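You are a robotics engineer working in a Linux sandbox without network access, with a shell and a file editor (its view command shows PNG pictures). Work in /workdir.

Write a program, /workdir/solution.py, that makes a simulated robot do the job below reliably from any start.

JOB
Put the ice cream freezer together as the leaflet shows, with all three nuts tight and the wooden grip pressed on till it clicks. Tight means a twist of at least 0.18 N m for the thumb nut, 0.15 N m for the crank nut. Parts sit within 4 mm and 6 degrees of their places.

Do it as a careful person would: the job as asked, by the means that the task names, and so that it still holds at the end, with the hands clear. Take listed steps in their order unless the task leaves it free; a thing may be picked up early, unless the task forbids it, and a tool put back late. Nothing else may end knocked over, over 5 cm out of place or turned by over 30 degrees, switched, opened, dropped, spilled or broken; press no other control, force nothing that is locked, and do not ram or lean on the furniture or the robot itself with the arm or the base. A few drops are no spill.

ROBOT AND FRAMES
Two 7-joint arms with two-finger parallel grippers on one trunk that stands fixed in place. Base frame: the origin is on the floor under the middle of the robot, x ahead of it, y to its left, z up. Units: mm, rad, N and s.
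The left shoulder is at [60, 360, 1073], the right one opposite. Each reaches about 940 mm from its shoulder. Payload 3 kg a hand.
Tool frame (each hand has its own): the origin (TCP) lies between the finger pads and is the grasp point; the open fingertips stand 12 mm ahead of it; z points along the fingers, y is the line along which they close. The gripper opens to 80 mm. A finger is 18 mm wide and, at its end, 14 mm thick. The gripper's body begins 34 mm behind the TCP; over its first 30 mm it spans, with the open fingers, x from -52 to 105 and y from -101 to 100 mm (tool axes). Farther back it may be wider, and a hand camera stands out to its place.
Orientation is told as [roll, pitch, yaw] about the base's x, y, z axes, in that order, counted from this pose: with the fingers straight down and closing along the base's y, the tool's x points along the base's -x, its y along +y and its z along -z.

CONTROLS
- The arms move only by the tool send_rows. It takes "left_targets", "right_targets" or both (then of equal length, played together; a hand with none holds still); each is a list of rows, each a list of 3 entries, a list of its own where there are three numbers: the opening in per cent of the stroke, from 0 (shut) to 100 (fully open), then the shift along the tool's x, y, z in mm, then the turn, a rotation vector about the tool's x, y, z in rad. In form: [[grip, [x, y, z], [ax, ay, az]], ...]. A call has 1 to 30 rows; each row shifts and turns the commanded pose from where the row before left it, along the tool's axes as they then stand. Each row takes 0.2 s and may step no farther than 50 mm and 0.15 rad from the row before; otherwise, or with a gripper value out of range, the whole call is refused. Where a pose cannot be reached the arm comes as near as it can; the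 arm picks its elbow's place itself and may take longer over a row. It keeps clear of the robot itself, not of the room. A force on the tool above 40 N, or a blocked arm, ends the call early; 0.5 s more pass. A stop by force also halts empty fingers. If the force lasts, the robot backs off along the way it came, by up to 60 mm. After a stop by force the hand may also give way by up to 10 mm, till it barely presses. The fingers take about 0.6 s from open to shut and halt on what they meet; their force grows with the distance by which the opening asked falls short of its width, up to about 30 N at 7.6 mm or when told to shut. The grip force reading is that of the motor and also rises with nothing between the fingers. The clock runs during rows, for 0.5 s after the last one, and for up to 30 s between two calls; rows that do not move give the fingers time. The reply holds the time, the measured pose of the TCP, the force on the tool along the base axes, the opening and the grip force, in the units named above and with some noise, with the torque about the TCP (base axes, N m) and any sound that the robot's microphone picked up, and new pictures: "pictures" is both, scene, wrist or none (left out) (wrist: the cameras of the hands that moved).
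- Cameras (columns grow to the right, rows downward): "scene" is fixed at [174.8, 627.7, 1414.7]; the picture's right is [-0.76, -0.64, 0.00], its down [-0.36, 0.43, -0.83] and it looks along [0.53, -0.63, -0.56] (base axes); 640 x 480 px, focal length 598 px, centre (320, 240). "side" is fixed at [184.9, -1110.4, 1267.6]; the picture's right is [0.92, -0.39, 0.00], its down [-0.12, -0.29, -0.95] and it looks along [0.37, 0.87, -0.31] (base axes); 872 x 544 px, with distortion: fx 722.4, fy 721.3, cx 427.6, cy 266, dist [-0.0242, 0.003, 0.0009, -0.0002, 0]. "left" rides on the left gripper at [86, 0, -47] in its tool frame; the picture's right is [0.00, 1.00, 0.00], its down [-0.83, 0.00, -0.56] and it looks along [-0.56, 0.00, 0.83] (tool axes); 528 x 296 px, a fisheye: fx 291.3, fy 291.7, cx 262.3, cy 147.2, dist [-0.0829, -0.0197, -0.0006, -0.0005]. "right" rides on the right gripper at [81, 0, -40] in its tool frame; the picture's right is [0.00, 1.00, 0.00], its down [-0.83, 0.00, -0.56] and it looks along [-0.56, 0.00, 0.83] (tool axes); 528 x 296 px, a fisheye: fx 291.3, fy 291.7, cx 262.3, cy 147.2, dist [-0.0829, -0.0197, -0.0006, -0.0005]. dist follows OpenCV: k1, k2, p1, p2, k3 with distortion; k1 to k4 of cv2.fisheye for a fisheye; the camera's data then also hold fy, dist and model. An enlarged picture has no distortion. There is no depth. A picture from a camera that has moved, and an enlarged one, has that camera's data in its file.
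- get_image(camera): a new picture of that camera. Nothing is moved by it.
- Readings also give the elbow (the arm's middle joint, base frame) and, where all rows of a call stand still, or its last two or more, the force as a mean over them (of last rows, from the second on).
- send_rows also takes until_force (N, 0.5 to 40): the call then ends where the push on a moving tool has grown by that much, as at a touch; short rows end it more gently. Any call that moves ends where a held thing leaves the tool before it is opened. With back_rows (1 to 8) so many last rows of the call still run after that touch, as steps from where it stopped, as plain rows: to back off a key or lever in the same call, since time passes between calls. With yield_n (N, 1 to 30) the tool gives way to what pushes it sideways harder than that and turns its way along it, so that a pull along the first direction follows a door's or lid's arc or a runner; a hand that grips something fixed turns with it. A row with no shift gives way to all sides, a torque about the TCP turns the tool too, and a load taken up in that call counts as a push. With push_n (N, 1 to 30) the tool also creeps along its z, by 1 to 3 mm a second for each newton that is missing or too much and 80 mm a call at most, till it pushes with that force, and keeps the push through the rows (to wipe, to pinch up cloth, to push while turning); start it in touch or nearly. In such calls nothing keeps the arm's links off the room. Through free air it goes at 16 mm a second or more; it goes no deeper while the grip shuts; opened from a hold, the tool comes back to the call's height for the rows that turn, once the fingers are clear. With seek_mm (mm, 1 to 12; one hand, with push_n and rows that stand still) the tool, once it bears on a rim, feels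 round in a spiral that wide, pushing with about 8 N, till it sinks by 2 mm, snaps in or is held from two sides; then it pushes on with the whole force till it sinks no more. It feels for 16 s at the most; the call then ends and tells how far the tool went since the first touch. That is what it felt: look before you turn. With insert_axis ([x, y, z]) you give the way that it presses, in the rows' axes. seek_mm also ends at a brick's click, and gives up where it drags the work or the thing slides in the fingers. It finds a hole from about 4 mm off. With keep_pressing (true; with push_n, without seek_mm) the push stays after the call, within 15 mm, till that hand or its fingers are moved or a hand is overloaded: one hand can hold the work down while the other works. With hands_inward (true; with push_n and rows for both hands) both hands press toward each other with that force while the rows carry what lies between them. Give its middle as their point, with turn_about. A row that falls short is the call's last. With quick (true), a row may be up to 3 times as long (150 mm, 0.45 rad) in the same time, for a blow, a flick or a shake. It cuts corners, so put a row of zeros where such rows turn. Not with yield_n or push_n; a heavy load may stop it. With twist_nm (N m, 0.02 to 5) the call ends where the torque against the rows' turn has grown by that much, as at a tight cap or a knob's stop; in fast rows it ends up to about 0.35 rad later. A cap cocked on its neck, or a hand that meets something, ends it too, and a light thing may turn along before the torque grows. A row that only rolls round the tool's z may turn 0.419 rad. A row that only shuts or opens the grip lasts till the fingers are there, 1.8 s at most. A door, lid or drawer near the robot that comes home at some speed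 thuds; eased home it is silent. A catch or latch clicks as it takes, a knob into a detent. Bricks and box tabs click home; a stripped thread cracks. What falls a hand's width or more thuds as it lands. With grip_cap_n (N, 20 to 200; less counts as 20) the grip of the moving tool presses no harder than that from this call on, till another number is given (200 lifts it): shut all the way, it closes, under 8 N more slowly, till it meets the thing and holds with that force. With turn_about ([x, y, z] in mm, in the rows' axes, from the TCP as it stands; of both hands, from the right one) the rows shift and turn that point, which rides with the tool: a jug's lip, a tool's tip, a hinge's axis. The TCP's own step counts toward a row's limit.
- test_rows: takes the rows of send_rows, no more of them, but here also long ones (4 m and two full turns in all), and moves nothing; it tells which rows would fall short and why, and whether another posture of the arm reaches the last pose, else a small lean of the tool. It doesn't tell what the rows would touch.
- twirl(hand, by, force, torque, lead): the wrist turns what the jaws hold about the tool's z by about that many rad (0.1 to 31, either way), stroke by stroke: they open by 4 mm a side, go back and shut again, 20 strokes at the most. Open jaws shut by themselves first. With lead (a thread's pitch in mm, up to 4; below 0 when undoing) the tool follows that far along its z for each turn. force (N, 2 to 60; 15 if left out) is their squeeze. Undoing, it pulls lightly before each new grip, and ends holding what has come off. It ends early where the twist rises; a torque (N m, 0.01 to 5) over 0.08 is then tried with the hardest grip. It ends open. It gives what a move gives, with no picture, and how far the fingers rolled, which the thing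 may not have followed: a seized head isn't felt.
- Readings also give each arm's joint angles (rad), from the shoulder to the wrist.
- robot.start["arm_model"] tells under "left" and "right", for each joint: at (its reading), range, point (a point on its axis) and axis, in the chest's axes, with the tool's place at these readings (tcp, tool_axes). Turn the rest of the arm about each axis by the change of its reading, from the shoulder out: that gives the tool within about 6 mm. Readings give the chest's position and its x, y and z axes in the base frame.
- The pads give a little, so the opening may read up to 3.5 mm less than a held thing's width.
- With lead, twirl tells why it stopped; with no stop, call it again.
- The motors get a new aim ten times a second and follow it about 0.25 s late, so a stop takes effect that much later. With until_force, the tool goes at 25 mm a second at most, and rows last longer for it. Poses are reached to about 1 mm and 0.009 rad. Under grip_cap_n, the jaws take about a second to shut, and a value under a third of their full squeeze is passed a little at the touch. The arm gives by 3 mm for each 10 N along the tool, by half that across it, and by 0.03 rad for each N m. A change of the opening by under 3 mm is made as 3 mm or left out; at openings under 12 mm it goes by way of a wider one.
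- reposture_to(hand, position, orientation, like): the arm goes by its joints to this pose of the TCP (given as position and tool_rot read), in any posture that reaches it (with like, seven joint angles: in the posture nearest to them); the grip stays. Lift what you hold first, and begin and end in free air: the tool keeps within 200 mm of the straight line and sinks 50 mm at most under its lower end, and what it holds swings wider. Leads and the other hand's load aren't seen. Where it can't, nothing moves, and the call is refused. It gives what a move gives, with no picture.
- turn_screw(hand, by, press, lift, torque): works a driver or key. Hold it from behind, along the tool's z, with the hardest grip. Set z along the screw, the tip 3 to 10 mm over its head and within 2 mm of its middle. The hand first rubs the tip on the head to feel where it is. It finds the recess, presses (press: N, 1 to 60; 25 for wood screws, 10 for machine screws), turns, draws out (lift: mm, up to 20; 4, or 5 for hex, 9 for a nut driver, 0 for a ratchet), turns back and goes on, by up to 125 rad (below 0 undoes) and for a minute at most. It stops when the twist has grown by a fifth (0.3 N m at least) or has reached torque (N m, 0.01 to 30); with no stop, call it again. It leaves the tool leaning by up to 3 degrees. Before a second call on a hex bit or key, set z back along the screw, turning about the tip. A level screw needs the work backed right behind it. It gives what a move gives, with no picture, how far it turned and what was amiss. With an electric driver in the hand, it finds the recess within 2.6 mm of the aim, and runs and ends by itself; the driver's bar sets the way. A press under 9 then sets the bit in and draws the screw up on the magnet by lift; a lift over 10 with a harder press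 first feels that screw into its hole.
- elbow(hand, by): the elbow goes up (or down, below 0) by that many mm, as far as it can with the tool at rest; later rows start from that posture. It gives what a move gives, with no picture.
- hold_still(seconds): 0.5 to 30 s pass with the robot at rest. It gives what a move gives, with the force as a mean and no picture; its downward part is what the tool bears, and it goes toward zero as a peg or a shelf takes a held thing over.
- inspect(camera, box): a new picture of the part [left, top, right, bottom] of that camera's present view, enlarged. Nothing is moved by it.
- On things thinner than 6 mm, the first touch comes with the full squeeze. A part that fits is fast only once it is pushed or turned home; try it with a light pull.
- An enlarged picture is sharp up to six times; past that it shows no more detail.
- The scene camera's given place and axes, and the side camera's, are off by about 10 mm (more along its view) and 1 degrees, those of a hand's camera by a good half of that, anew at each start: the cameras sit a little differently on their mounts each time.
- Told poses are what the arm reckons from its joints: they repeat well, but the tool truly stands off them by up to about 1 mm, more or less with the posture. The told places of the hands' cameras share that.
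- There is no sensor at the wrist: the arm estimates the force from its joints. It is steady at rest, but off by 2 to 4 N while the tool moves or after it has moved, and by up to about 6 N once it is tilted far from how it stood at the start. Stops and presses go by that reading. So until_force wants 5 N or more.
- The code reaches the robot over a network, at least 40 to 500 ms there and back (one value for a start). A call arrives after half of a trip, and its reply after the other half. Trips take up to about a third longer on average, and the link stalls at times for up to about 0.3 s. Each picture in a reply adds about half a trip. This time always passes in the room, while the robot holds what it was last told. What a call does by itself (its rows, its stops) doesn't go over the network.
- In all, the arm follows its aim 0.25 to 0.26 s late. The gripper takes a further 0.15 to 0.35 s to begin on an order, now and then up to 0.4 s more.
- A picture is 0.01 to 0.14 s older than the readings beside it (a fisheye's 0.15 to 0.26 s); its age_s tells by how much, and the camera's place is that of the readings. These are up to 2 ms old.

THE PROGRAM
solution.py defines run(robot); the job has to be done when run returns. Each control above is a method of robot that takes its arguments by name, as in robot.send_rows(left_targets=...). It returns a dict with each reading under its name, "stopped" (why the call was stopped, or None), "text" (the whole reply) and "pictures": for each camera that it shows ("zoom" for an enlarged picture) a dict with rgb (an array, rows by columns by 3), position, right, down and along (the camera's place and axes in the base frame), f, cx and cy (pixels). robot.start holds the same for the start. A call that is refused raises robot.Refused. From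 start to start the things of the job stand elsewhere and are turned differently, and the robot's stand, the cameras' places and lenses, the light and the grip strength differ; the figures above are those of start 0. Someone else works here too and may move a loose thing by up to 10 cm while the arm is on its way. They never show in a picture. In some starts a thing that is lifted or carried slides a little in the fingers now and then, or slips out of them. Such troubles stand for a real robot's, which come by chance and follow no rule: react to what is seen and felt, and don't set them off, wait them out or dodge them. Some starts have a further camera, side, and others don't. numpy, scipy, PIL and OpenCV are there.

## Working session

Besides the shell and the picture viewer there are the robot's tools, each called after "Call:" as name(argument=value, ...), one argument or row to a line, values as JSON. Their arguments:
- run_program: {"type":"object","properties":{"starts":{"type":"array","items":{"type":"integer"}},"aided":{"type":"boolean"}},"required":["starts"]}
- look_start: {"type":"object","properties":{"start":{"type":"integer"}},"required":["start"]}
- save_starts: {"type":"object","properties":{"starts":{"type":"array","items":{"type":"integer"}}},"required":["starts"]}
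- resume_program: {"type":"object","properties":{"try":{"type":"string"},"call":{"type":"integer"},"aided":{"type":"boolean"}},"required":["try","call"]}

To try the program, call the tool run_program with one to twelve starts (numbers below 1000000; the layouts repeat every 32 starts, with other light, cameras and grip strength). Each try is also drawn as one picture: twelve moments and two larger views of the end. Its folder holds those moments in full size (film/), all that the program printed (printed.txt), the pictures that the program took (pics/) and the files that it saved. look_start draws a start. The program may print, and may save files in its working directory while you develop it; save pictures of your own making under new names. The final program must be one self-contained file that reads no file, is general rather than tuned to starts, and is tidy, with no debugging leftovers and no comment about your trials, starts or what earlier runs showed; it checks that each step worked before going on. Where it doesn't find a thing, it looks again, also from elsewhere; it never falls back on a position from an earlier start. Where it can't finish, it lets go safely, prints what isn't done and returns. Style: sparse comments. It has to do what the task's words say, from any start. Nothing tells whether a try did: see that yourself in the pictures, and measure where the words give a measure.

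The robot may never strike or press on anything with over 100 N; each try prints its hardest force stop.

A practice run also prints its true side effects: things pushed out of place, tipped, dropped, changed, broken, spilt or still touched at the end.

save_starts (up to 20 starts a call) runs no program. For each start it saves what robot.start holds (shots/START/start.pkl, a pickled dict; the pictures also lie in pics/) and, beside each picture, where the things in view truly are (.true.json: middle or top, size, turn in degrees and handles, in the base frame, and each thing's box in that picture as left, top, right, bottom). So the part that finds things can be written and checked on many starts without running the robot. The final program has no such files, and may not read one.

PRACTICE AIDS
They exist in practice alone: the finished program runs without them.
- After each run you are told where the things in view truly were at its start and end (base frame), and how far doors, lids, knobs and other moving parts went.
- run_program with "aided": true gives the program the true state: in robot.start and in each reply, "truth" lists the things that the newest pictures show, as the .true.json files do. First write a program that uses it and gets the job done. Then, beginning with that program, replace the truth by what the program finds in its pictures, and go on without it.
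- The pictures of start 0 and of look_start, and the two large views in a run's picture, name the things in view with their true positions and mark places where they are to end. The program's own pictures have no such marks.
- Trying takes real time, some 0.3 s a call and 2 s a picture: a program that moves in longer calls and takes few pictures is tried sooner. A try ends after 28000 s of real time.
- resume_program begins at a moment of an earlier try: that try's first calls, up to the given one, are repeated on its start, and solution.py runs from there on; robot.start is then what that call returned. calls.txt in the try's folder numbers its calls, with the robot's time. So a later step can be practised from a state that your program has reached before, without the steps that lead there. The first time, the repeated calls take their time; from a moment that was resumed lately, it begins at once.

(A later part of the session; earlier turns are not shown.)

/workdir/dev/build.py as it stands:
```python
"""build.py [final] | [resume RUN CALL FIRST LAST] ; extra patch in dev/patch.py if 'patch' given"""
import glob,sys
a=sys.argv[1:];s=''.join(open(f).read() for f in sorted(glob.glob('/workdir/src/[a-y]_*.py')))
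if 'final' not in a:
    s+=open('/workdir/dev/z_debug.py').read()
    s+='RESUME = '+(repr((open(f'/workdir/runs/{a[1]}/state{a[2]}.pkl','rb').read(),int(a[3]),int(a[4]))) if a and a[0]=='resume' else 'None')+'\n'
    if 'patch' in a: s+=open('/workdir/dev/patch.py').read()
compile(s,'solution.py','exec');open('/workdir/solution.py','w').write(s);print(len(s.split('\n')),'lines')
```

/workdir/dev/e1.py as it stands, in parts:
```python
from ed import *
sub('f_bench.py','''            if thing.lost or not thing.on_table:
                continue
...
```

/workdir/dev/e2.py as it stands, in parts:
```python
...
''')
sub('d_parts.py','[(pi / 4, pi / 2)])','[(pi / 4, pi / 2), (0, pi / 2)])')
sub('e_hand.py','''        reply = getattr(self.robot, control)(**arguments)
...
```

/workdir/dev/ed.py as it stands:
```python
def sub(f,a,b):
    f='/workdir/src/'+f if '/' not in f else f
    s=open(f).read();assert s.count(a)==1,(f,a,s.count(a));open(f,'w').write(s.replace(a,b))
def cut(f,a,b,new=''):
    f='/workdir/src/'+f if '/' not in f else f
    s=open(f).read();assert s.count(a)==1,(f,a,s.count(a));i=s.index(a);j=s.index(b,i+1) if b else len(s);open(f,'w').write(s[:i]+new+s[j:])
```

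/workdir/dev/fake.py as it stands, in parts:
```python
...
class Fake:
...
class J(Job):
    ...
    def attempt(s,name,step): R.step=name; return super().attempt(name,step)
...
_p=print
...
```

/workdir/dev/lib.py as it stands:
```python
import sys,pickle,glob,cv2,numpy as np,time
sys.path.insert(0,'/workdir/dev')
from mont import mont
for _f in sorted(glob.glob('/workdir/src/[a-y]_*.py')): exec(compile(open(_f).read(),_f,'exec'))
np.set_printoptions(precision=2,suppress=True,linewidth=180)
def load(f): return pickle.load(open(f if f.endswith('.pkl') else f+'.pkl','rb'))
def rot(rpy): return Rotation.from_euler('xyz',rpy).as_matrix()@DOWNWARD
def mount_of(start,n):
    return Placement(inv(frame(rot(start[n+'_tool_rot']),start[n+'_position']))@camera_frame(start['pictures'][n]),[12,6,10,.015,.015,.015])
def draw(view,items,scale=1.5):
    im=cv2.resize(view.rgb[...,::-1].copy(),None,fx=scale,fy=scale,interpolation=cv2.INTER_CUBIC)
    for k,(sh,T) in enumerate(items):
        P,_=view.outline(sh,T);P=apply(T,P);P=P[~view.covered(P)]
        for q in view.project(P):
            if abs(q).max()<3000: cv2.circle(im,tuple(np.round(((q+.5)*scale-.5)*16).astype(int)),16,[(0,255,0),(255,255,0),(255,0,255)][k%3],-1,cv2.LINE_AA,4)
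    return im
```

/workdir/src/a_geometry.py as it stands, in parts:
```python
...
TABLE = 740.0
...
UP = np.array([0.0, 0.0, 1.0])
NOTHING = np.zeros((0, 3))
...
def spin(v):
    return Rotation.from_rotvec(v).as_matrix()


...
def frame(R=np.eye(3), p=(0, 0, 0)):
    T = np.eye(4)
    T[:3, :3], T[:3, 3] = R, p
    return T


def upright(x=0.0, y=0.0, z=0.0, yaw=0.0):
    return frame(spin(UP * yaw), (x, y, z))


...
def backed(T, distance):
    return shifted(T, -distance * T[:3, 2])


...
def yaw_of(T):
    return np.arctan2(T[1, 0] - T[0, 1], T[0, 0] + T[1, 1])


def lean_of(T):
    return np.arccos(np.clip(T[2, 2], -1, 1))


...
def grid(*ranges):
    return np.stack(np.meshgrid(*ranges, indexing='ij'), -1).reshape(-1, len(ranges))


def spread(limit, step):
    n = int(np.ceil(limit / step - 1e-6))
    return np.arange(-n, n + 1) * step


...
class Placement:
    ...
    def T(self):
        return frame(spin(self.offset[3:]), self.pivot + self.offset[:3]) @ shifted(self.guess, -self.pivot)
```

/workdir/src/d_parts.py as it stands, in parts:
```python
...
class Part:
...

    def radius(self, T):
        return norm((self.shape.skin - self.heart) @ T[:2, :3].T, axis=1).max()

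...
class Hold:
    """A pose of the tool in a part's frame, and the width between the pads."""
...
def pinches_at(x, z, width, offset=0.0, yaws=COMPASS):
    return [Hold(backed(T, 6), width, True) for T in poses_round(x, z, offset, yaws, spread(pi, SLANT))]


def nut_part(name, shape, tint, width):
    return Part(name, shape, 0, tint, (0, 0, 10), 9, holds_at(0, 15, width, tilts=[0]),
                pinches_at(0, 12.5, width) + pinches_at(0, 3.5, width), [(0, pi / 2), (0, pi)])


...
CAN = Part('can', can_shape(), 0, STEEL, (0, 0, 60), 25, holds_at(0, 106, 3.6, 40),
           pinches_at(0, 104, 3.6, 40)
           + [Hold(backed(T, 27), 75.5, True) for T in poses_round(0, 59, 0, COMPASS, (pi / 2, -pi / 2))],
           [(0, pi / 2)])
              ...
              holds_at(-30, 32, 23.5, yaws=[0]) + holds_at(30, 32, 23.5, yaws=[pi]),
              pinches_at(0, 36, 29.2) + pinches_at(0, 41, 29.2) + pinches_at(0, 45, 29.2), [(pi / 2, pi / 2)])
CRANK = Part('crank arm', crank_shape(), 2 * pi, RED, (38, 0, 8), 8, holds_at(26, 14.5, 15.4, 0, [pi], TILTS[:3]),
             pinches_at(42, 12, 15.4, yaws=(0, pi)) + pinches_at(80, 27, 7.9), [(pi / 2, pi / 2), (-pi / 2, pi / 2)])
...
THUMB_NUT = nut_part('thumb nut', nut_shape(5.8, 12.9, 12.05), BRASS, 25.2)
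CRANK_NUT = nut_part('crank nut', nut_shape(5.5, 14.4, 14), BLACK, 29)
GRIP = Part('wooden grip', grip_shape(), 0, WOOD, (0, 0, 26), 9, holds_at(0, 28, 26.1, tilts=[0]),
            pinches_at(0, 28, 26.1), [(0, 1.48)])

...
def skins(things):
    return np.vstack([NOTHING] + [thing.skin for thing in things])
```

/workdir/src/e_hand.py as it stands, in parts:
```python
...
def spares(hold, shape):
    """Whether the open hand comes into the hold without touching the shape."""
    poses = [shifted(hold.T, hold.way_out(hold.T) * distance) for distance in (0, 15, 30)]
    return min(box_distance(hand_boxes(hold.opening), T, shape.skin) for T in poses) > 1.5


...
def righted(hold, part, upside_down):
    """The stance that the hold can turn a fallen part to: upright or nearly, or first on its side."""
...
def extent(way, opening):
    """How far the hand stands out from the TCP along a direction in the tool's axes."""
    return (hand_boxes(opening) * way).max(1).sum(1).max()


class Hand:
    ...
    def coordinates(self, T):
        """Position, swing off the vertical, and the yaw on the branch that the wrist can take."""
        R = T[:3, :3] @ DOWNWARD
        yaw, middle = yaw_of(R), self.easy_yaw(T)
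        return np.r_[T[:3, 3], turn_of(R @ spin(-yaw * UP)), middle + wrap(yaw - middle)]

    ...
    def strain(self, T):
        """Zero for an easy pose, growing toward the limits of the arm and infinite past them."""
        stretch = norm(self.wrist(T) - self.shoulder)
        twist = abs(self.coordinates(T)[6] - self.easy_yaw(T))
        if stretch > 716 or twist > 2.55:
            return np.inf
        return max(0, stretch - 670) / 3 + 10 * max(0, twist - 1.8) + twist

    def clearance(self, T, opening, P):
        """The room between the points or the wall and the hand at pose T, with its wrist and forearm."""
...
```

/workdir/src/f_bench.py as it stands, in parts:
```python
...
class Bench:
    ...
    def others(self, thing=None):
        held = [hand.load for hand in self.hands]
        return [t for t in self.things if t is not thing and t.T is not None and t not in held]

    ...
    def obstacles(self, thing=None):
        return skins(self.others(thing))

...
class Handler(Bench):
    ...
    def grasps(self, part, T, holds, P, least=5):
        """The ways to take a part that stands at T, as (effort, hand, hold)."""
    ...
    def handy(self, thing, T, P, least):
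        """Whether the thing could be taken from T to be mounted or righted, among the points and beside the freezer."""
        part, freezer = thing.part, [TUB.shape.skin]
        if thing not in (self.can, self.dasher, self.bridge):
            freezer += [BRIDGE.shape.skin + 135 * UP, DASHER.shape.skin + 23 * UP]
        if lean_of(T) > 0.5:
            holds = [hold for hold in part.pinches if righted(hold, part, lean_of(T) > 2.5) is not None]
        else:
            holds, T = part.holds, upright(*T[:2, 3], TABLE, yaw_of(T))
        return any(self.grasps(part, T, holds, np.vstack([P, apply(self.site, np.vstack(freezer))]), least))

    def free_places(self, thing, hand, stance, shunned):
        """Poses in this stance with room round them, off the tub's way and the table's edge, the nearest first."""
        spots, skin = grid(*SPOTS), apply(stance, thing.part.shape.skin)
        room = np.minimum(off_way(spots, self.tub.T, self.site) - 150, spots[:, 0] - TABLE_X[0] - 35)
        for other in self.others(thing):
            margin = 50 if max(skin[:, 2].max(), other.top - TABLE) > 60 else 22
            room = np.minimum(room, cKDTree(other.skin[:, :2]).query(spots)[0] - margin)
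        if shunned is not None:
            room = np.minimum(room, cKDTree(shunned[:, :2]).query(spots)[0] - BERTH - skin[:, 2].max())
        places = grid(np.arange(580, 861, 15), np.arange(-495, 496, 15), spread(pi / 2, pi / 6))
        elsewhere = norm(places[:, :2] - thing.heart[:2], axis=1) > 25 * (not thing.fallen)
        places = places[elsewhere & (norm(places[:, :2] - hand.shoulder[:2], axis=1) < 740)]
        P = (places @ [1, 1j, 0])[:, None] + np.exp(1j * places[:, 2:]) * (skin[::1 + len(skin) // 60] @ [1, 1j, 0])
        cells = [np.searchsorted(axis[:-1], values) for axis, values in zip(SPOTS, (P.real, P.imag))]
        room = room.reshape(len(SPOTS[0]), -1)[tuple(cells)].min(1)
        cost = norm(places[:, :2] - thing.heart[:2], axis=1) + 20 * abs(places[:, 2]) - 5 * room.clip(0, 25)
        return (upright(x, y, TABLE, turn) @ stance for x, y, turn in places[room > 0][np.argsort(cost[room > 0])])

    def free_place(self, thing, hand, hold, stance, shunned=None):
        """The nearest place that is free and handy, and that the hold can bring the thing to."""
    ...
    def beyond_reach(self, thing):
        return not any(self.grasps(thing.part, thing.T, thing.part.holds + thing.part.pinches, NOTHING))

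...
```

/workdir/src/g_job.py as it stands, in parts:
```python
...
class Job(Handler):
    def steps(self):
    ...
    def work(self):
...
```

```bash
cd /workdir/dev; cat /tmp/f1.txt | tail -4 | cut -c1-400; cat > tdbg.py <<'E'
exec(open('/workdir/dev/fake.py').read().split("if __name__")[0])
def setup(k,upto):
    global R
    R=Fake(k%32); R.k=k%32; R.rng=random.Random(k); R.log=[]; R.pending={}; R.mounting=R.inserting=False; R.target=None; R.looks=0; R.step=''; R.drop=None
    j=R.job=J(R)
    for n,s in list(j.steps())[:upto]: j.attempt(n,s)
    return j
E
cat > t1.py <<'E'
exec(open('/workdir/dev/tdbg.py').read())
j=setup(10,2)
g=j.grip
for yaw in np.arange(0,6.28,.5):
    g.T=upright(832,-99,TABLE,yaw)@GRIP.stances[1]
    _p(round(yaw,1),j.beyond_reach(g),len(list(j.grasps(GRIP,g.T,GRIP.pinches,NOTHING))),len([h for h in GRIP.pinches if righted(h,GRIP,False) is not None]))
_p(GRIP.stances[1], [ (round(np.degrees(pi-lean_of(g.T@h.T))),spares(h,GRIP.shape),round((g.T@h.T)[2,3]-TABLE,1)) for h in GRIP.pinches if abs((g.T@h.T)[2,1])<.2 and pi-lean_of(g.T@h.T)<1.2])
E
python3 t1.py
```

```text
0 206s rows 3330 carry 321 l:tub; DROP thumb nut lean180 d285 at [ 709. -274.]; r:thumb nut up12 d62 lean180 tilt0; r:thumb nut up12 d15 lean180 tilt0; r:thumb nut up12 d15 lean180 tilt0; r:thumb nut(8) up12 d15 lean180 tilt8; r:thumb nut(8) up12 d15 lean180 tilt8 {'mounting the thumb nut: hand-dasher': 1}
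4 37s rows 3377 carry 384 l:thumb nut up12 d52; r:thumb nut up12 d69; l:tub; DROP crank arm lean0 d114 at [790.  -9.]; l:tub[ear]; l:crank arm up72 d286 lean0 tilt0; l:tub[ear] {'mounting the can: reach stretch': 1, 'mounting the crank arm: hand-bridge': 2}
8 39s rows 3145 carry 438 r:bridge(38) up27 d158 lean0 tilt38; r:crank arm up72 d218; r:thumb nut up12 d96; l:tub; DROP crank arm lean0 d141 at [ 567. -130.]; r:crank arm(15) up12 d106 lean0 tilt15 
12 47s rows 3296 carry 379 r:crank arm up72 d217; r:thumb nut up27 d107; l:tub; DROP thumb nut lean0 d95 at [ 666. -105.]; l:tub[ear]; r:thumb nut up12 d109; l:tub[ear] {'mounting the thumb nut: hand-bridge': 2}
0.0 False 8 408
0.5 False 7 408
1.0 False 2 408
1.5 False 1 408
2.0 True 0 408
2.5 False 10 408
3.0 False 10 408
3.5 False 10 408
4.0 False 3 408
4.5 False 2 408
5.0 True 0 408
5.5 False 6 408
6.0 False 8 408
[[  0.09   0.     1.   -25.89]
 [  0.     1.     0.    -0.  ]
 [ -1.     0.     0.09  10.95]
 [  0.     0.     0.     1.  ]] [(62, np.True_, np.float64(16.3)), (55, np.True_, np.float64(17.0)), (47, np.True_, np.float64(17.6)), (40, np.True_, np.float64(18.1)), (32, np.True_, np.float64(18.6)), (25, np.True_, np.float64(18.9)), (17, np.True_, np.float64(19.2)), (10, np.True_, np.float64(19.4)), (2, np.True_, np.float64(19.5)), (5, np.True_, np.float64(19.5)), (13, np.True_, np.float64(19.3)), (20, np.True_, np.float64(19.1)), (28, np.True_, np.float64(18.8)), (35, np.True_, np.float64(18.4)), (43, np.True_, np.float64(17.9)), (50, np.True_, np.float64(17.3)), (58, np.True_, np.float64(16.7)), (65, np.True_, np.float64(16.0)), (65, np.True_, np.float64(16.0)), (58, np.True_, np.float64(16.7)), (50, np.True_, np.float64(17.3)), (43, np.True_, np.float64(17.9)), (35, np.True_, np.float64(18.4)), (28, np.True_, np.float64(18.8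)), (20, np.True_, np.float64(19.1)), (13, np.True_, np.float64(19.3)), (5, np.True_, np.float64(19.5)), (2, np.True_, np.float64(19.5)), (10, np.True_, np.float64(19.4)), (17, np.True_, np.float64(19.2)), (25, np.True_, np.float64(18.9)), (32, np.True_, np.float64(18.6)), (40, np.True_, np.float64(18.1)), (47, np.True_, np.float64(17.6)), (55, np.True_, np.float64(17.0)), (62, np.True_, np.float64(16.3))]
```

```bash
cd /workdir/dev; cat > t1.py <<'E'
exec(open('/workdir/dev/tdbg.py').read())
j=setup(0,6)
g=j.thumb_nuts[0]
for part in (THUMB_NUT,CRANK_NUT):
    T=upright(709,-274,TABLE)@part.stances[2]
    _p([(round(np.degrees(pi-lean_of(T@h.T))),round(h.T[2,3]),round((T@h.T)[2,3]-TABLE-extent(-(T@h.T)[2,:3],h.opening),1),None if righted(h,part,True) is None else (round(np.degrees(lean_of(righted(h,part,True)))),round(np.degrees(pi-lean_of(righted(h,part,True)@h.T))))) for h in part.pinches if abs(h.T[0,1])<1e-6 and h.T[1,1]>0 and pi-lean_of(T@h.T)<1.2 and spares(h,part.shape)])
g.T=upright(709,-274,TABLE)@THUMB_NUT.stances[2]
for moves in j.moves(g):
    _p(len(moves))
    for hand in j.hands:
        own = sorted((move for move in moves if move[1] is hand), key=lambda move: move[0])
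        for effort, _, hold, stance in own[:2] + own[2:12:4]:
            place = j.free_place(g, hand, hold, stance)
            _p(hand.name,round(effort),round(np.degrees(pi-lean_of(g.T@hold.T))),round(np.degrees(lean_of(stance))),round(np.degrees(pi-lean_of(stance@hold.T))),None if place is None else place[:2,3])
E
python3 t1.py
```

```text
[(0, 6, np.float64(-2.5), None), (8, 7, np.float64(-3.6), None), (15, 7, np.float64(-4.6), None), (22, 7, np.float64(-5.5), (105, 52)), (30, 7, np.float64(-14.9), (98, 52)), (38, 8, np.float64(-29.3), (90, 52)), (45, 8, np.float64(-43.2), (90, 45)), (53, 9, np.float64(-56.2), (90, 37)), (60, 10, np.float64(-68.3), (90, 30)), (68, 10, np.float64(-79.1), (90, 22)), (68, 10, np.float64(-35.3), (90, 22)), (60, 10, np.float64(-17.2), (98, 22)), (52, 9, np.float64(-7.3), (105, 22)), (45, 8, np.float64(-7.1), None), (38, 8, np.float64(-6.7), None), (30, 7, np.float64(-6.2), None), (22, 7, np.float64(-5.5), None), (15, 7, np.float64(-4.6), None), (8, 7, np.float64(-3.6), None), (0, 6, np.float64(-2.5), None), (0, -2, np.float64(6.5), None), (8, -2, np.float64(5.4), None), (15, -2, np.float64(4.4), None), (22, -2, np.float64(3.5), (105, 52)), (30, -2, np.float64(-5.9), (98, 52)), (38, -1, np.float64(-20.3), (90, 52)), (45, -1, np.float64(-34.2), (90, 45)), (53, 0, np.float64(-47.2), (90, 37)), (60, 1, np.float64(-59.3), (90, 30)), (68, 1, np.float64(-70.1), (90, 22)), (68, 1, np.float64(-26.3), (90, 22)), (60, 1, np.float64(-8.2), (98, 22)), (52, 0, np.float64(1.7), (105, 22)), (45, -1, np.float64(1.9), None), (38, -1, np.float64(2.3), None), (30, -2, np.float64(2.8), None), (22, -2, np.float64(3.5), None), (15, -2, np.float64(4.4), None), (8, -2, np.float64(5.4), None), (0, -2, np.float64(6.5), None)]
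[(0, 6, np.float64(-2.5), None), (8, 7, np.float64(-3.6), None), (15, 7, np.float64(-4.6), None), (22, 7, np.float64(-5.5), (105, 52)), (30, 7, np.float64(-14.9), (98, 52)), (38, 8, np.float64(-29.3), (90, 52)), (45, 8, np.float64(-43.2), (90, 45)), (53, 9, np.float64(-56.2), (90, 37)), (60, 10, np.float64(-68.3), (90, 30)), (68, 10, np.float64(-79.1), (90, 22)), (68, 10, np.float64(-35.3), (90, 22)), (60, 10, np.float64(-17.2), (98, 22)), (52, 9, np.float64(-7.3), (105, 22)), (45, 8, np.float64(-7.1), None), (38, 8, np.float64(-6.7), None), (30, 7, np.float64(-6.2), None), (22, 7, np.float64(-5.5), None), (15, 7, np.float64(-4.6), None), (8, 7, np.float64(-3.6), None), (0, 6, np.float64(-2.5), None), (0, -2, np.float64(6.5), None), (8, -2, np.float64(5.4), None), (15, -2, np.float64(4.4), None), (22, -2, np.float64(3.5), (105, 52)), (30, -2, np.float64(-5.9), (98, 52)), (38, -1, np.float64(-20.3), (90, 52)), (45, -1, np.float64(-34.2), (90, 45)), (53, 0, np.float64(-47.2), (90, 37)), (60, 1, np.float64(-59.3), (90, 30)), (68, 1, np.float64(-70.1), (90, 22)), (68, 1, np.float64(-26.3), (90, 22)), (60, 1, np.float64(-8.2), (98, 22)), (52, 0, np.float64(1.7), (105, 22)), (45, -1, np.float64(1.9), None), (38, -1, np.float64(2.3), None), (30, -2, np.float64(2.8), None), (22, -2, np.float64(3.5), None), (15, -2, np.float64(4.4), None), (8, -2, np.float64(5.4), None), (0, -2, np.float64(6.5), None)]
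0
0
33
right 23 0 180 0 [ 745. -345.]
right 23 0 180 0 [ 745. -345.]
right 24 0 180 0 [ 745. -345.]
right 27 0 180 0 [ 745. -345.]
right 34 8 180 8 [ 745. -345.]
```

```bash
cd /workdir/dev; cat > t1.py <<'E'
exec(open('/workdir/dev/tdbg.py').read())
j=setup(0,6)
g=j.thumb_nuts[0]
_p([(t.part.name,t.T[:2,3].round()) for t in j.others(g)])
for xy in ((709,-274),(745,-345),(650,-450)):
  g.T=upright(*xy,TABLE)@THUMB_NUT.stances[2]
  _p(xy,'handy',j.handy(g,g.T,j.obstacles(g),14))
  for moves in j.moves(g):
    _p(len(moves))
    for hand in j.hands:
        own = sorted((move for move in moves if move[1] is hand), key=lambda move: move[0])
        for effort, _, hold, stance in own[:2] + own[2:12:4]:
            t=time.time();place = j.free_place(g, hand, hold, stance)
            _p(hand.name,round(effort),round(np.degrees(pi-lean_of(g.T@hold.T))),round(np.degrees(lean_of(stance))),round(np.degrees(pi-lean_of(stance@hold.T))),None if place is None else place[:2,3],round(time.time()-t,1))
            if place is None:
                turn = hand.coordinates(g.T @ hold.T)[6] - hand.coordinates(stance @ hold.T)[6]; P=j.obstacles(g)
                _p([(round(min(999,j.effort(hand, hold, T @ hold.T, P, 10))),j.handy(g,T,P,14)) for T in islice(j.free_places(g, hand, upright(yaw=turn) @ stance, None), 0, 1500, 100)])
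    break
E
python3 t1.py
```

```text
[('tub', array([690.,   0.])), ('bridge', array([690.,   0.])), ('lid', array([690.,  -0.])), ('can', array([690.,  -0.])), ('crank arm', array([ 747., -192.])), ('thumb nut', array([ 580., -217.])), ('dasher', array([690.,  -0.])), ('wooden grip', array([ 682., -305.])), ('crank nut', array([ 610., -341.]))]
(709, -274) handy False
0
(745, -345) handy True
11
right 295 22 105 52 None 1.6
[(999, False), (999, False), (999, False), (999, False), (22, False), (999, False), (999, False), (999, False), (999, False), (999, False), (999, False), (999, False), (999, False), (999, False)]
right 296 22 105 52 None 0.7
[(999, False), (999, False), (999, False), (999, False), (999, False), (999, False), (999, False), (999, False), (999, False), (999, False), (7, False), (999, False), (999, False), (999, False)]
right 296 23 105 52 None 0.8
[(999, False), (999, False), (999, False), (999, False), (999, False), (999, False), (999, False), (999, False), (999, False), (999, False), (999, False), (999, False), (999, False), (999, False)]
right 319 22 105 52 None 0.8
[(999, False), (999, False), (999, False), (999, False), (999, False), (999, False), (999, False), (999, False), (999, False), (999, False), (999, False), (999, False), (999, False), (999, False)]
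right 333 22 105 52 None 1.4
[(999, False), (999, False), (999, False), (999, False), (999, False), (999, False), (999, False), (999, False), (999, False), (999, False), (999, False), (999, False), (999, False), (999, False)]
(650, -450) handy True
27
right 295 22 105 52 None 1.2
[(999, False), (999, False), (15, False), (999, False), (999, False), (999, False), (999, False), (2, False), (999, False), (999, False), (999, False), (999, False), (999, False), (999, False)]
right 295 22 105 52 None 1.1
[(999, False), (999, False), (999, False), (999, False), (999, False), (999, False), (999, False), (999, False), (999, False), (999, False), (999, False), (999, False), (999, False), (999, False)]
right 295 22 105 52 None 1.4
[(999, False), (999, False), (7, False), (999, False), (999, False), (999, False), (999, False), (2, False), (999, False), (999, False), (999, False), (999, False), (999, False), (999, False), (999, False)]
right 295 22 105 52 None 2.0
[(999, False), (999, False), (9, False), (999, False), (999, False), (999, False), (999, False), (999, False), (999, False), (999, False), (11, False), (999, False), (999, False), (999, False), (999, False)]
right 296 23 105 52 None 1.2
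[(999, False), (999, False), (999, False), (999, False), (999, False), (999, False), (999, False), (999, False), (999, False), (999, False), (999, False), (999, False), (999, False), (999, False)]
```

```bash
cd /workdir/dev; python3 - <<'E'
from ed import *
sub('d_parts.py','''    def radius(self, T):''','''    def settled(self, T):
        """The pose in which it comes to rest on the table, when let go at T."""
        lean = min(map(lean_of, self.stances), key=lambda lean: abs(lean - lean_of(T)))
        axis = np.cross(T[:3, 2], UP)
        R = spin(axis / (norm(axis) + 1e-9) * (lean_of(T) - lean)) @ T[:3, :3]
        return frame(R, (*T[:2, 3], TABLE - (self.shape.skin @ R[2]).min()))

    def radius(self, T):''')
sub('f_bench.py','''        if lean_of(T) > 0.5:
            holds = [hold for hold in part.pinches if righted(hold, part, lean_of(T) > 2.5) is not None]
        else:
            holds, T = part.holds, upright(*T[:2, 3], TABLE, yaw_of(T))
''','''        holds, T = part.holds, part.settled(T)
        if lean_of(T) > 0.5:
            holds = [hold for hold in part.pinches if righted(hold, part, lean_of(T) > 2.5) is not None]
''')
sub('d_parts.py','''def nut_part(name''','''def pinches_endwise(length):
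    return [Hold(backed(frame(spin(UP * a) @ spin([roll, 0, 0]), UP * length / 2), 6), length, True)
            for a in COMPASS for roll in (pi / 2, -pi / 2)]


def nut_part(name''')
sub('d_parts.py','''pinches_at(0, 12.5, width) + pinches_at(0, 3.5, width), [(0, pi / 2), (0, pi)])''','''pinches_at(0, 12.5, width) + pinches_at(0, 3.5, width) + pinches_endwise(16), [(0, pi / 2), (0, pi)])''')
sub('d_parts.py','''pinches_at(0, 28, 26.1), [(0, 1.48)])''','''pinches_at(0, 28, 26.1) + pinches_endwise(43), [(0, 1.48)])''')
E
grep -n "pinches_endwise" ../src/d_parts.py | awk '{print length($0)}'
(python3 fake.py 0 1 1 drop move > /tmp/f1.txt 2>&1 &) ; python3 fake.py 10 11 1 drop move
cat > t1.py <<'E'
exec(open('/workdir/dev/tdbg.py').read())
j=setup(14,2)
g=j.can
for xy in ((723,135),(700,250),(600,250),(800,250)):
 for yaw in np.arange(0,6.2,pi/4):
  g.T=upright(*xy,TABLE,yaw)@CAN.stances[1]
  out=[]
  for moves in j.moves(g):
    out.append(len(moves))
    for hand in j.hands:
        own = sorted((move for move in moves if move[1] is hand), key=lambda move: move[0])
        for effort, _, hold, stance in own[:1]:
            place = j.free_place(g, hand, hold, stance)
            out.append((hand.name[0],round(effort),hold.width,round(np.degrees(pi-lean_of(g.T@hold.T))),round(np.degrees(lean_of(stance))),round(np.degrees(pi-lean_of(stance@hold.T))),None if place is None else tuple(place[:2,3].round().tolist())))
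  _p(xy,round(np.degrees(yaw)),out)
_p([(t.part.name,t.T[:2,3].round()) for t in j.others(g)])
E
python3 t1.py; cat /tmp/f1.txt
```

```text
31
120
75
10 39s rows 3056 carry 335 r:bridge(22) up72 d178 lean0 tilt22; l:tub; DROP wooden grip lean85 d195 at [832. -99.]; !While mounting the wooden grip: the wooden grip seems to be out of reach.; !While mounting the wooden grip: the wooden grip seems to be out of reach.; !While mounting the wooden grip: the wooden grip seems to be out of reach.; !While mounting the wooden grip: the wooden grip seems to be out of reach.; !While mounting the wooden grip: the wooden grip seems to be out of reach.; !While mounting the wooden grip: the wooden grip seems to be out of reach.; !While mounting the wooden grip: the wooden grip seems to be out of reach.; !Not done: mounting the wooden grip, pressing the wooden grip on, setting the crank as shown 
(723, 135) 0 [0, 0, 0]
(723, 135) 45 [0, 0, 0]
(723, 135) 90 [0, 0, 0]
(723, 135) 135 [0, 0, 0]
(723, 135) 180 [0, 0, 0]
(723, 135) 225 [0, 0, 0]
(723, 135) 270 [0, 0, 0]
(723, 135) 315 [0, 0, 0]
(700, 250) 0 [0, 0, 0]
(700, 250) 45 [0, 0, 0]
(700, 250) 90 [0, 2, ('l', 80, 3.6, 58, 90, 58, None), 0]
(700, 250) 135 [0, 0, 0]
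(700, 250) 180 [0, 0, 0]
(700, 250) 225 [0, 0, 0]
(700, 250) 270 [0, 0, 0]
(700, 250) 315 [0, 0, 0]
(600, 250) 0 [0, 0, 0]
(600, 250) 45 [1, ('l', 80, 3.6, 52, 0, 38, (790.0, 240.0)), 1, ('l', 91, 3.6, 58, 90, 58, None), 1, ('l', 80, 3.6, 52, 90, 52, None)]
(600, 250) 90 [0, 2, ('l', 80, 3.6, 58, 90, 58, (775.0, 495.0)), 0]
(600, 250) 135 [0, 0, 0]
(600, 250) 180 [12, ('l', 50, 3.6, 52, 0, 38, (775.0, 240.0)), ('r', 47, 3.6, 52, 0, 38, (655.0, -465.0)), 4, ('l', 56, 3.6, 58, 90, 58, (790.0, 495.0)), ('r', 53, 3.6, 58, 90, 58, (685.0, -547.0)), 12, ('l', 50, 3.6, 52, 90, 52, (790.0, 495.0)), ('r', 47, 3.6, 52, 90, 52, (700.0, -480.0))]
(600, 250) 225 [6, ('l', 47, 3.6, 52, 0, 38, (790.0, 255.0)), ('r', 52, 3.6, 52, 0, 38, (640.0, -465.0)), 2, ('l', 52, 3.6, 58, 90, 58, (848.0, 496.0)), ('r', 58, 3.6, 58, 90, 58, (639.0, -437.0)), 6, ('l', 47, 3.6, 52, 90, 52, (848.0, 496.0)), ('r', 52, 3.6, 52, 90, 52, (639.0, -437.0))]
(600, 250) 270 [0, 0, 0]
(600, 250) 315 [0, 0, 0]
(800, 250) 0 [0, 0, 2, ('l', 1, 75.5, 0, 90, 0, None)]
(800, 250) 45 [0, 0, 2, ('l', 1, 75.5, 0, 90, 0, None)]
(800, 250) 90 [0, 1, ('l', 80, 3.6, 58, 90, 58, (745.0, 480.0)), 2, ('l', 1, 75.5, 0, 90, 0, (835.0, 495.0))]
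(800, 250) 135 [0, 0, 1, ('l', 0, 75.5, 0, 90, 0, (848.0, 496.0))]
(800, 250) 180 [0, 0, 2, ('l', 1, 75.5, 0, 90, 0, (775.0, 495.0))]
(800, 250) 225 [0, 0, 2, ('l', 1, 75.5, 0, 90, 0, (802.0, 537.0))]
(800, 250) 270 [0, 0, 2, ('l', 1, 75.5, 0, 90, 0, (842.0, 495.0))]
(800, 250) 315 [0, 0, 1, ('l', 0, 75.5, 0, 90, 0, (772.0, 522.0))]
[('tub', array([680.,  30.])), ('bridge', array([ 790., -435.])), ('lid', array([665., 336.])), ('crank arm', array([ 776., -223.])), ('thumb nut', array([ 660., -164.])), ('thumb nut', array([ 584., -127.])), ('dasher', array([647., 210.])), ('wooden grip', array([ 638., -325.])), ('crank nut', array([ 715., -169.]))]
```

```bash
cd /workdir/dev; cat /tmp/f1.txt; grep -h -A12 "slipped out" ../runs/0[23]*/log.txt | grep -E "slipped|studied|search" | cut -c1-150 | head -70; cat > t1.py <<'E'
exec(open('/workdir/dev/tdbg.py').read())
j=setup(10,2)
g=j.grip
for yaw in (2.0,5.0):
    g.T=upright(832,-99,TABLE,yaw)@GRIP.stances[1]
    _p(round(yaw,1),j.beyond_reach(g),len(list(j.grasps(GRIP,g.T,GRIP.pinches,NOTHING))))
    _p([ (round(np.degrees(pi-lean_of(g.T@h.T))),bool(spares(h,GRIP.shape)),round((g.T@h.T)[2,3]-TABLE),j.right.strain(g.T@h.T)<np.inf,j.right.clearance(g.T@h.T,h.opening,NOTHING)) for h in GRIP.pinches[-48:] if abs((g.T@h.T)[2,1])<.2 and pi-lean_of(g.T@h.T)<1.2])
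E
python3 t1.py
```

```text
0 67s rows 3238 carry 398 l:tub; DROP thumb nut lean180 d285 at [ 709. -274.]; r:thumb nut up12 d62 lean180 tilt0; r:thumb nut(23) up88 d227 lean105 tilt52; r:thumb nut(22) up12 d6 lean15 tilt52 
137 c51 !!! While drawing the tub within reach: the dasher slipped out of the fingers.
149 c58 search dasher LOST 0.83
166 c61 search dasher LOST 0.81
190 c65 search dasher LOST 1.0
212 c69 search dasher LOST 0.79
231 c73 search dasher LOST 0.96
262 c85 search dasher LOST 0.81
128 c55 !!! While drawing the tub within reach: the crank arm slipped out of the fingers.
140 c63 search crank arm LOST 1.0
152 c67 search crank arm [727.4 -74.8 740.0 y-66.8 l0.0] 1.0
433 c228 !!! While drawing the tub within reach: the thumb nut slipped out of the fingers.
445 c235 search thumb nut [632.9 -143.5 740.0 y0.0 l0.0] 1.0
476 c252 !!! While drawing the tub within reach: the thumb nut slipped out of the fingers.
488 c260 search thumb nut [637.2 -154.8 740.0 y0.0 l0.0] 1.0
165 c75 !!! While drawing the tub within reach: the thumb nut slipped out of the fingers.
177 c83 search thumb nut [619.5 -78.7 740.0 y0.0 l0.0] 0.95
159 c74 !!! While drawing the tub within reach: the thumb nut slipped out of the fingers.
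171 c82 search thumb nut LOST 1.0
182 c86 search thumb nut [605.6 -207.4 740.0 y0.0 l0.0] 1.0
263 c139 !!! While drawing the tub within reach: the thumb nut slipped out of the fingers.
275 c147 search thumb nut LOST 1.0
286 c151 search thumb nut [607.5 -208.0 740.0 y0.0 l0.0] 1.0
340 c187 !!! While drawing the tub within reach: the thumb nut slipped out of the fingers.
351 c195 search thumb nut LOST 1.0
362 c199 search thumb nut [615.0 -209.9 740.0 y0.0 l0.0] 1.0
226 c110 !!! While mounting the can: the can slipped out of the fingers.
236 c117 search can [699.4 184.0 740.0 y-0.0 l0.0] 1.0
1008 c439 !!! While mounting the crank arm: the crank arm slipped out of the fingers.
1021 c446 search crank arm [736.5 -189.1 740.0 y-79.0 l0.0] 1.0
1123 c499 !!! While mounting the crank nut: the crank nut slipped out of the fingers.
1135 c506 search crank nut [645.9 -247.5 740.0 y-0.0 l0.0] 0.98
289 c154 !!! While drawing the tub within reach: the crank arm slipped out of the fingers.
301 c162 search crank arm LOST 1.0
313 c166 search crank arm [741.0 -212.6 740.0 y-173.2 l0.0] 1.0
314 c119 !!! While mounting the can: the can slipped out of the fingers.
328 c126 search can [864.8 272.3 739.9 y-0.0 l0.0] 0.88
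364 c135 studied can [864.0 271.7 739.5 y8.7 l0.1]
127 c47 !!! While drawing the tub within reach: the thumb nut slipped out of the fingers.
138 c54 search thumb nut [608.6 -251.9 740.0 y-0.0 l0.0] 1.0
178 c76 search tub [689.8 -0.4 740.1 y-75.8 l0.0] 1.0
389 c219 !!! While mounting the bridge: the bridge slipped out of the fingers.
401 c226 search bridge [823.9 -290.3 740.0 y87.6 l0.0] 1.0
430 c235 studied bridge [822.7 -289.7 740.0 y87.6 l0.0]
467 c249 !!! While mounting the bridge: the bridge slipped out of the fingers.
478 c256 search bridge [826.2 -292.8 740.0 y86.8 l0.0] 1.0
507 c265 studied bridge [825.2 -291.7 739.8 y86.7 l0.0]
543 c277 !!! While mounting the bridge: the bridge slipped out of the fingers.
555 c284 search bridge [834.9 -305.4 740.0 y-91.4 l0.0] 1.0
584 c293 studied bridge [834.0 -304.6 739.9 y88.5 l0.0]
180 c72 !!! While drawing the tub within reach: the bridge slipped out of the fingers.
195 c80 search bridge LOST 0.99
211 c84 search bridge [904.6 -239.0 755.0 y89.2 l90.0] 1.0
414 c188 !!! While mounting the lid: the lid slipped out of the fingers.
426 c195 search lid [745.9 106.1 740.0 y0.0 l0.0] 0.98
434 c221 !!! While mounting the bridge: the bridge slipped out of the fingers.
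447 c229 search bridge LOST 1.0
462 c233 search bridge [818.3 -227.5 740.0 y75.1 l0.0] 1.0
488 c239 studied bridge [818.6 -227.5 741.2 y75.1 l0.0]
166 c65 !!! While drawing the tub within reach: the thumb nut slipped out of the fingers.
178 c73 search thumb nut [1102.3 463.1 752.9 y-66.9 l90.0] 0.94
1005 c501 !!! While mounting the crank arm: the crank arm slipped out of the fingers.
1019 c509 search crank arm [771.0 -201.9 740.0 y-65.5 l0.0] 0.93
1050 c519 studied crank arm [768.7 -201.7 740.8 y-65.8 l0.0]
272 c130 !!! While mounting the dasher: the dasher slipped out of the fingers.
282 c137 search dasher [625.3 166.3 740.0 y8.0 l0.0] 0.83
333 c147 studied dasher [626.6 166.0 740.3 y7.1 l0.1]
473 c210 !!! While mounting the lid: the lid slipped out of the fingers.
485 c217 search lid [803.1 394.2 740.0 y-0.0 l0.0] 0.85
1449 c682 !!! While mounting the crank arm: the crank arm slipped out of the fingers.
1465 c690 search crank arm [819.8 -179.4 740.0 y-140.1 l0.0] 0.93
2.0 True 0
[(60, True, 16, np.True_, 0.0), (45, True, 17, np.True_, 0.0), (30, True, 18, np.True_, 0.0), (16, True, 19, np.True_, 0.0), (5, True, 19, False, np.float64(30.0)), (16, True, 19, False, 0.0), (30, True, 18, False, 0.0), (45, True, 17, False, 0.0), (60, True, 16, False, 0.0), (60, True, 16, np.True_, 0.0), (45, True, 17, np.True_, 0.0), (30, True, 18, np.True_, 0.0), (16, True, 19, np.True_, 0.0), (5, True, 19, False, np.float64(30.0)), (16, True, 19, False, 0.0), (30, True, 18, False, 0.0), (45, True, 17, False, 0.0), (60, True, 16, False, 0.0)]
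5.0 True 0
[(60, True, 16, False, 0.0), (45, True, 17, False, 0.0), (30, True, 18, False, 0.0), (16, True, 19, False, 0.0), (5, True, 19, False, np.float64(30.0)), (16, True, 19, np.True_, 0.0), (30, True, 18, np.True_, 0.0), (45, True, 17, np.True_, 0.0), (60, True, 16, np.True_, 0.0), (60, True, 16, False, 0.0), (45, True, 17, False, 0.0), (30, True, 18, False, 0.0), (16, True, 19, False, 0.0), (5, True, 19, False, np.float64(30.0)), (16, True, 19, np.True_, 0.0), (30, True, 18, np.True_, 0.0), (45, True, 17, np.True_, 0.0), (60, True, 16, np.True_, 0.0)]
```

```bash
cd /workdir/dev; python3 - <<'E'
from ed import *
sub('d_parts.py','UP * length / 2), 6), length, True)','UP * length / 2), 8), length, True)')
sub('d_parts.py','''                pinches_at(0, 12.5, width) + pinches_at(0, 3.5, width) + pinches_endwise(16), [(0, pi / 2), (0, pi)])''','''                pinches_at(0, 12.5, width) + pinches_at(0, 3.5, width) + pinches_endwise(16),
                [(0, pi / 2), (0, pi)])''')
E
(python3 fake.py 10 11 1 drop move > /tmp/f1.txt 2>&1 &) 
cat > t1.py <<'E'
exec(open('/workdir/dev/tdbg.py').read())
k=14
R=Fake(k%32); R.k=k%32; R.rng=random.Random(k); R.log=[]; R.pending={}; R.mounting=R.inserting=False; R.target=None; R.looks=0; R.step=''
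R.drop=[R.rng.choice([1,3,4,4,5,5,6,6,7,8,9,9])]
sys.argv.append('move')
j=R.job=J(R)
mr=j.make_room; n=[0]
def make_room(t):
    _p('room',t.part.name,[(x.part.name[:6],tuple(x.T[:2,3].round().tolist())) for x in j.others()],'axis',t.T[:2,2].round(2))
    holds=t.part.holds+t.part.pinches
    _p('   moves',[len(m) for m in j.moves(t)],'free',len(list(j.grasps(t.part,t.T,holds,NOTHING,3))),[(o.part.name[:6],len(list(j.grasps(t.part,t.T,holds,skins(x for x in j.others(t) if x is not o),3)))) for o in j.others(t)])
    n[0]+=1
    if n[0]>6: sys.exit()
    mr(t)
j.make_room=make_room
j.work()
E
python3 t1.py; cat /tmp/f1.txt
```

```text
room can [('tub', (680.0, 30.0)), ('bridge', (790.0, -270.0)), ('lid', (665.0, 336.0)), ('can', (723.0, 105.0)), ('crank ', (716.0, -253.0)), ('thumb ', (660.0, -164.0)), ('thumb ', (584.0, -127.0)), ('dasher', (647.0, 210.0)), ('wooden', (638.0, -325.0)), ('crank ', (595.0, -195.0))] axis [0.63 0.77]
   moves [0, 0, 0] free 2 [('tub', 0), ('bridge', 0), ('lid', 0), ('crank ', 0), ('thumb ', 0), ('thumb ', 0), ('dasher', 1), ('wooden', 0), ('crank ', 0)]
room can [('tub', (650.0, -30.0)), ('bridge', (790.0, -270.0)), ('lid', (665.0, 336.0)), ('can', (723.0, 105.0)), ('crank ', (716.0, -253.0)), ('thumb ', (660.0, -164.0)), ('thumb ', (584.0, -127.0)), ('dasher', (647.0, 210.0)), ('wooden', (638.0, -325.0)), ('crank ', (595.0, -195.0))] axis [0.63 0.77]
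   moves [0, 0, 0] free 2 [('tub', 0), ('bridge', 0), ('lid', 0), ('crank ', 0), ('thumb ', 0), ('thumb ', 0), ('dasher', 2), ('wooden', 0), ('crank ', 0)]
room can [('tub', (650.0, -30.0)), ('bridge', (790.0, -270.0)), ('lid', (665.0, 336.0)), ('can', (723.0, 105.0)), ('crank ', (716.0, -253.0)), ('thumb ', (660.0, -164.0)), ('thumb ', (584.0, -127.0)), ('dasher', (610.0, 495.0)), ('wooden', (638.0, -325.0)), ('crank ', (595.0, -195.0))] axis [0.63 0.77]
   moves [0, 0, 2] free 2 [('tub', 2), ('bridge', 2), ('lid', 2), ('crank ', 2), ('thumb ', 2), ('thumb ', 2), ('dasher', 2), ('wooden', 2), ('crank ', 2)]
room can [('tub', (710.0, -60.0)), ('bridge', (790.0, -270.0)), ('lid', (665.0, 336.0)), ('can', (723.0, 105.0)), ('crank ', (716.0, -253.0)), ('thumb ', (660.0, -164.0)), ('thumb ', (584.0, -127.0)), ('dasher', (610.0, 495.0)), ('wooden', (638.0, -325.0)), ('crank ', (595.0, -195.0))] axis [0.63 0.77]
   moves [0, 0, 2] free 2 [('tub', 2), ('bridge', 2), ('lid', 2), ('crank ', 2), ('thumb ', 2), ('thumb ', 2), ('dasher', 2), ('wooden', 2), ('crank ', 2)]
room can [('tub', (650.0, -30.0)), ('bridge', (790.0, -270.0)), ('lid', (665.0, 336.0)), ('can', (723.0, 105.0)), ('crank ', (716.0, -253.0)), ('thumb ', (660.0, -164.0)), ('thumb ', (584.0, -127.0)), ('dasher', (610.0, 495.0)), ('wooden', (638.0, -325.0)), ('crank ', (595.0, -195.0))] axis [0.63 0.77]
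   moves [0, 0, 2] free 2 [('tub', 2), ('bridge', 2), ('lid', 2), ('crank ', 2), ('thumb ', 2), ('thumb ', 2), ('dasher', 2), ('wooden', 2), ('crank ', 2)]
room can [('tub', (710.0, -60.0)), ('bridge', (790.0, -270.0)), ('lid', (665.0, 336.0)), ('can', (723.0, 105.0)), ('crank ', (716.0, -253.0)), ('thumb ', (660.0, -164.0)), ('thumb ', (584.0, -127.0)), ('dasher', (610.0, 495.0)), ('wooden', (638.0, -325.0)), ('crank ', (595.0, -195.0))] axis [0.63 0.77]
   moves [0, 0, 2] free 2 [('tub', 2), ('bridge', 2), ('lid', 2), ('crank ', 2), ('thumb ', 2), ('thumb ', 2), ('dasher', 2), ('wooden', 2), ('crank ', 2)]
room can [('tub', (650.0, -30.0)), ('bridge', (790.0, -270.0)), ('lid', (665.0, 336.0)), ('can', (723.0, 105.0)), ('crank ', (716.0, -253.0)), ('thumb ', (660.0, -164.0)), ('thumb ', (584.0, -127.0)), ('dasher', (610.0, 495.0)), ('wooden', (638.0, -325.0)), ('crank ', (595.0, -195.0))] axis [0.63 0.77]
   moves [0, 0, 2] free 2 [('tub', 2), ('bridge', 2), ('lid', 2), ('crank ', 2), ('thumb ', 2), ('thumb ', 2), ('dasher', 2), ('wooden', 2), ('crank ', 2)]
```

```bash
cd /workdir/dev; cat /tmp/f1.txt; python3 - <<'E'
from ed import *
sub('f_bench.py','''        places = grid(np.arange(580, 861, 15), np.arange(-495, 496, 15), spread(pi / 2, pi / 6))
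''','''        turns = spread(pi if thing.fallen else pi / 2, pi / 6)
        places = grid(np.arange(580, 861, 15), np.arange(-495, 496, 15), turns)
''')
E
(timeout 500 python3 fake.py 33 64 4 drop move > /tmp/f1.txt 2>&1 &) ; timeout 200 python3 fake.py 14 15 1 drop move | cut -c1-600;  timeout 350 python3 fake.py 35 64 4 drop move | cut -c1-600;  cut -c1-600 /tmp/f1.txt
```

```text
10 42s rows 3365 carry 403 r:bridge(22) up72 d178 lean0 tilt22; l:tub; DROP wooden grip lean85 d195 at [832. -99.]; l:tub[ear]; r:wooden grip(16) up12 d94 lean85 tilt16; l:tub[ear]; r:wooden grip(25) up24 d106 lean0 tilt60 {'mounting the wooden grip: hand-bridge': 2}
14 153s rows 3716 carry 43 r:bridge(45) up12 d159 lean0 tilt45; r:crank nut(22) up102 d150 lean0 tilt23; l:tub; DROP can lean90 d146 at [723. 105.]; l:tub; l:dasher up57 d287; l:tub; l:tub; !While mounting the can: the can cannot be moved.; l:tub; l:tub; l:tub; l:tub; !While mounting the can: the can cannot be moved.; l:tub; l:tub; l:tub; l:tub; !While mounting the can: the can cannot be moved.; l:tub; l:tub; l:tub; l:tub; !While mounting the can: the can cannot be moved.; l:tub; l:tub; l:tub; l:tub; !While mounting the can: the can cannot be moved.; l:tub; l:tub; l:tub; l:tub; !While mounting
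35 47s rows 3036 carry 383 l:dasher up12 d51; r:bridge(15) up12 d107 lean0 tilt15; r:thumb nut up12 d57; l:tub; DROP dasher lean0 d132 at [754. 115.] 
39 42s rows 2962 carry 377 r:thumb nut up12 d30; l:tub; DROP crank arm lean0 d121 at [709. -98.]; r:crank arm(30) up192 d111 lean0 tilt30 
43 45s rows 3407 carry 381 l:dasher up12 d92; r:crank arm up12 d67; l:thumb nut up12 d48; l:tub; DROP bridge lean0 d114 at [802.  21.]; l:tub[ear]; l:bridge(32) up12 d162; l:tub[ear] {'mounting the can: reach stretch': 3}
47 63s rows 3409 carry 408 l:dasher up12 d49; r:bridge(22) up72 d144 lean0 tilt23; r:crank arm up12 d42; r:thumb nut(22) up27 d189 lean0 tilt22; l:tub; DROP thumb nut lean0 d110 at [ 725. -104.]; l:tub[ear]; r:thumb nut up12 d111; l:tub[ear] {'mounting the thumb nut: hand-bridge': 2}
51 66s rows 3245 carry 356 r:bridge(38) up42 d150 lean0 tilt37; r:thumb nut(15) up12 d84 lean0 tilt15; l:tub; DROP crank arm lean0 d135 at [796. -71.]; l:tub[ear]; r:crank arm up12 d120 lean0 tilt0; l:tub[ear] {'mounting the crank arm: hand-bridge': 2}
55 49s rows 2886 carry 378 r:bridge(15) up42 d96 lean0 tilt15; r:thumb nut(22) up147 d149 lean0 tilt22; l:tub; DROP can lean0 d181 at [720. 180.] 
33 47s rows 2935 carry 382 l:dasher up147 d155; r:thumb nut up12 d35; l:tub; DROP wooden grip lean0 d269 at [ 711. -224.] 
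37 62s rows 3379 carry 412 r:bridge(30) up27 d146 lean0 tilt30; r:crank arm up12 d60 lean0 tilt0; r:thumb nut up12 d34; l:tub; DROP crank nut lean0 d111 at [ 650. -109.]; l:tub[ear]; r:crank nut up12 d90; l:tub[ear] {'mounting the crank nut: hand-bridge': 2}
41 59s rows 3201 carry 400 r:crank arm up12 d51; l:thumb nut up207 d410; l:thumb nut up12 d38; l:tub; DROP thumb nut lean0 d118 at [595. -42.]; r:thumb nut(22) up12 d108 lean0 tilt22 {'mounting the can: reach stretch': 1}
45 65s rows 3407 carry 425 r:bridge(15) up72 d81 lean0 tilt15; r:crank arm up12 d43 lean0 tilt0; r:thumb nut up12 d109; l:tub; DROP thumb nut lean180 d203 at [ 837. -130.]; r:thumb nut(22) up103 d291 lean105 tilt52; r:thumb nut(23) up12 d5 lean15 tilt52 
49 38s rows 2903 carry 351 r:bridge(15) up12 d150 lean0 tilt15; r:crank arm up27 d112; l:tub; DROP can lean0 d213 at [845. 105.] 
53 38s rows 2981 carry 361 r:thumb nut up42 d138; r:tub; DROP wooden grip lean85 d186 at [ 625. -147.]; r:wooden grip(25) up24 d44 lean0 tilt60 
57 39s rows 1427 carry 148 r:bridge(30) up57 d287 lean0 tilt30; r:thumb nut up12 d90; l:tub; DROP bridge lean90 d205 at [ 817. -133.]; !While mounting the bridge: the bridge seems to be out of reach.; !While mounting the bridge: the bridge seems to be out of reach.; !While mounting the bridge: the bridge seems to be out of reach.; !While mounting the bridge: the bridge seems to be out of reach.; !While mounting the bridge: the bridge seems to be out of reach.; !While mounting the bridge: the bridge seems to be out of reach.; !While mounting the bridge: the bridge seems to be out of reach.; !No
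61 63s rows 3373 carry 371 l:dasher up12 d45; r:crank arm up12 d57; r:thumb nut up42 d250; l:tub; DROP thumb nut lean0 d105 at [651. -68.]; l:tub[ear]; l:thumb nut up12 d88; l:tub[ear] {'mounting the thumb nut: hand-bridge': 2}
```

```bash
cd /workdir/dev; python3 - <<'E'
from ed import *
cut('d_parts.py','def pinches_endwise','def nut_part','''def pinches_endwise(x, z, width):
    return [Hold(backed(frame(spin(UP * a) @ spin([roll, 0, 0]), (x, 0, z)), 8), width, True)
            for a in COMPASS for roll in (pi / 2, -pi / 2)]


''')
sub('d_parts.py','pinches_endwise(16)','pinches_endwise(0, 8, 16)')
sub('d_parts.py','pinches_endwise(43)','pinches_endwise(0, 21.5, 43)')
sub('d_parts.py','''              pinches_at(0, 36, 29.2) + pinches_at(0, 41, 29.2) + pinches_at(0, 45, 29.2), [(pi / 2, pi / 2)])''','''              pinches_at(0, 36, 29.2) + pinches_at(0, 41, 29.2) + pinches_at(0, 45, 29.2)
              + pinches_endwise(-32, 29, 7.2) + pinches_endwise(32, 29, 7.2), [(pi / 2, pi / 2)])''')
E
(timeout 300 python3 fake.py 10 11 1 drop move > /tmp/f1.txt 2>&1 &) ; timeout 300 python3 fake.py 57 58 1 drop move | cut -c1-600; sleep 10; cut -c1-600 /tmp/f1.txt; python3 build.py
```

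```text
57 58s rows 3254 carry 450 r:bridge(30) up57 d287 lean0 tilt30; r:thumb nut up12 d90; l:tub; DROP bridge lean90 d205 at [ 817. -133.]; r:bridge up102 d398 lean90 tilt0; r:bridge(23) up146 d15 lean8 tilt60 
10 42s rows 3357 carry 431 r:bridge(22) up72 d178 lean0 tilt22; l:tub; DROP wooden grip lean85 d195 at [832. -99.]; l:tub[ear]; r:wooden grip(16) up12 d94 lean85 tilt16; l:tub[ear]; r:wooden grip(25) up39 d34 lean0 tilt60 {'mounting the wooden grip: hand-bridge': 2}
1885 lines
```

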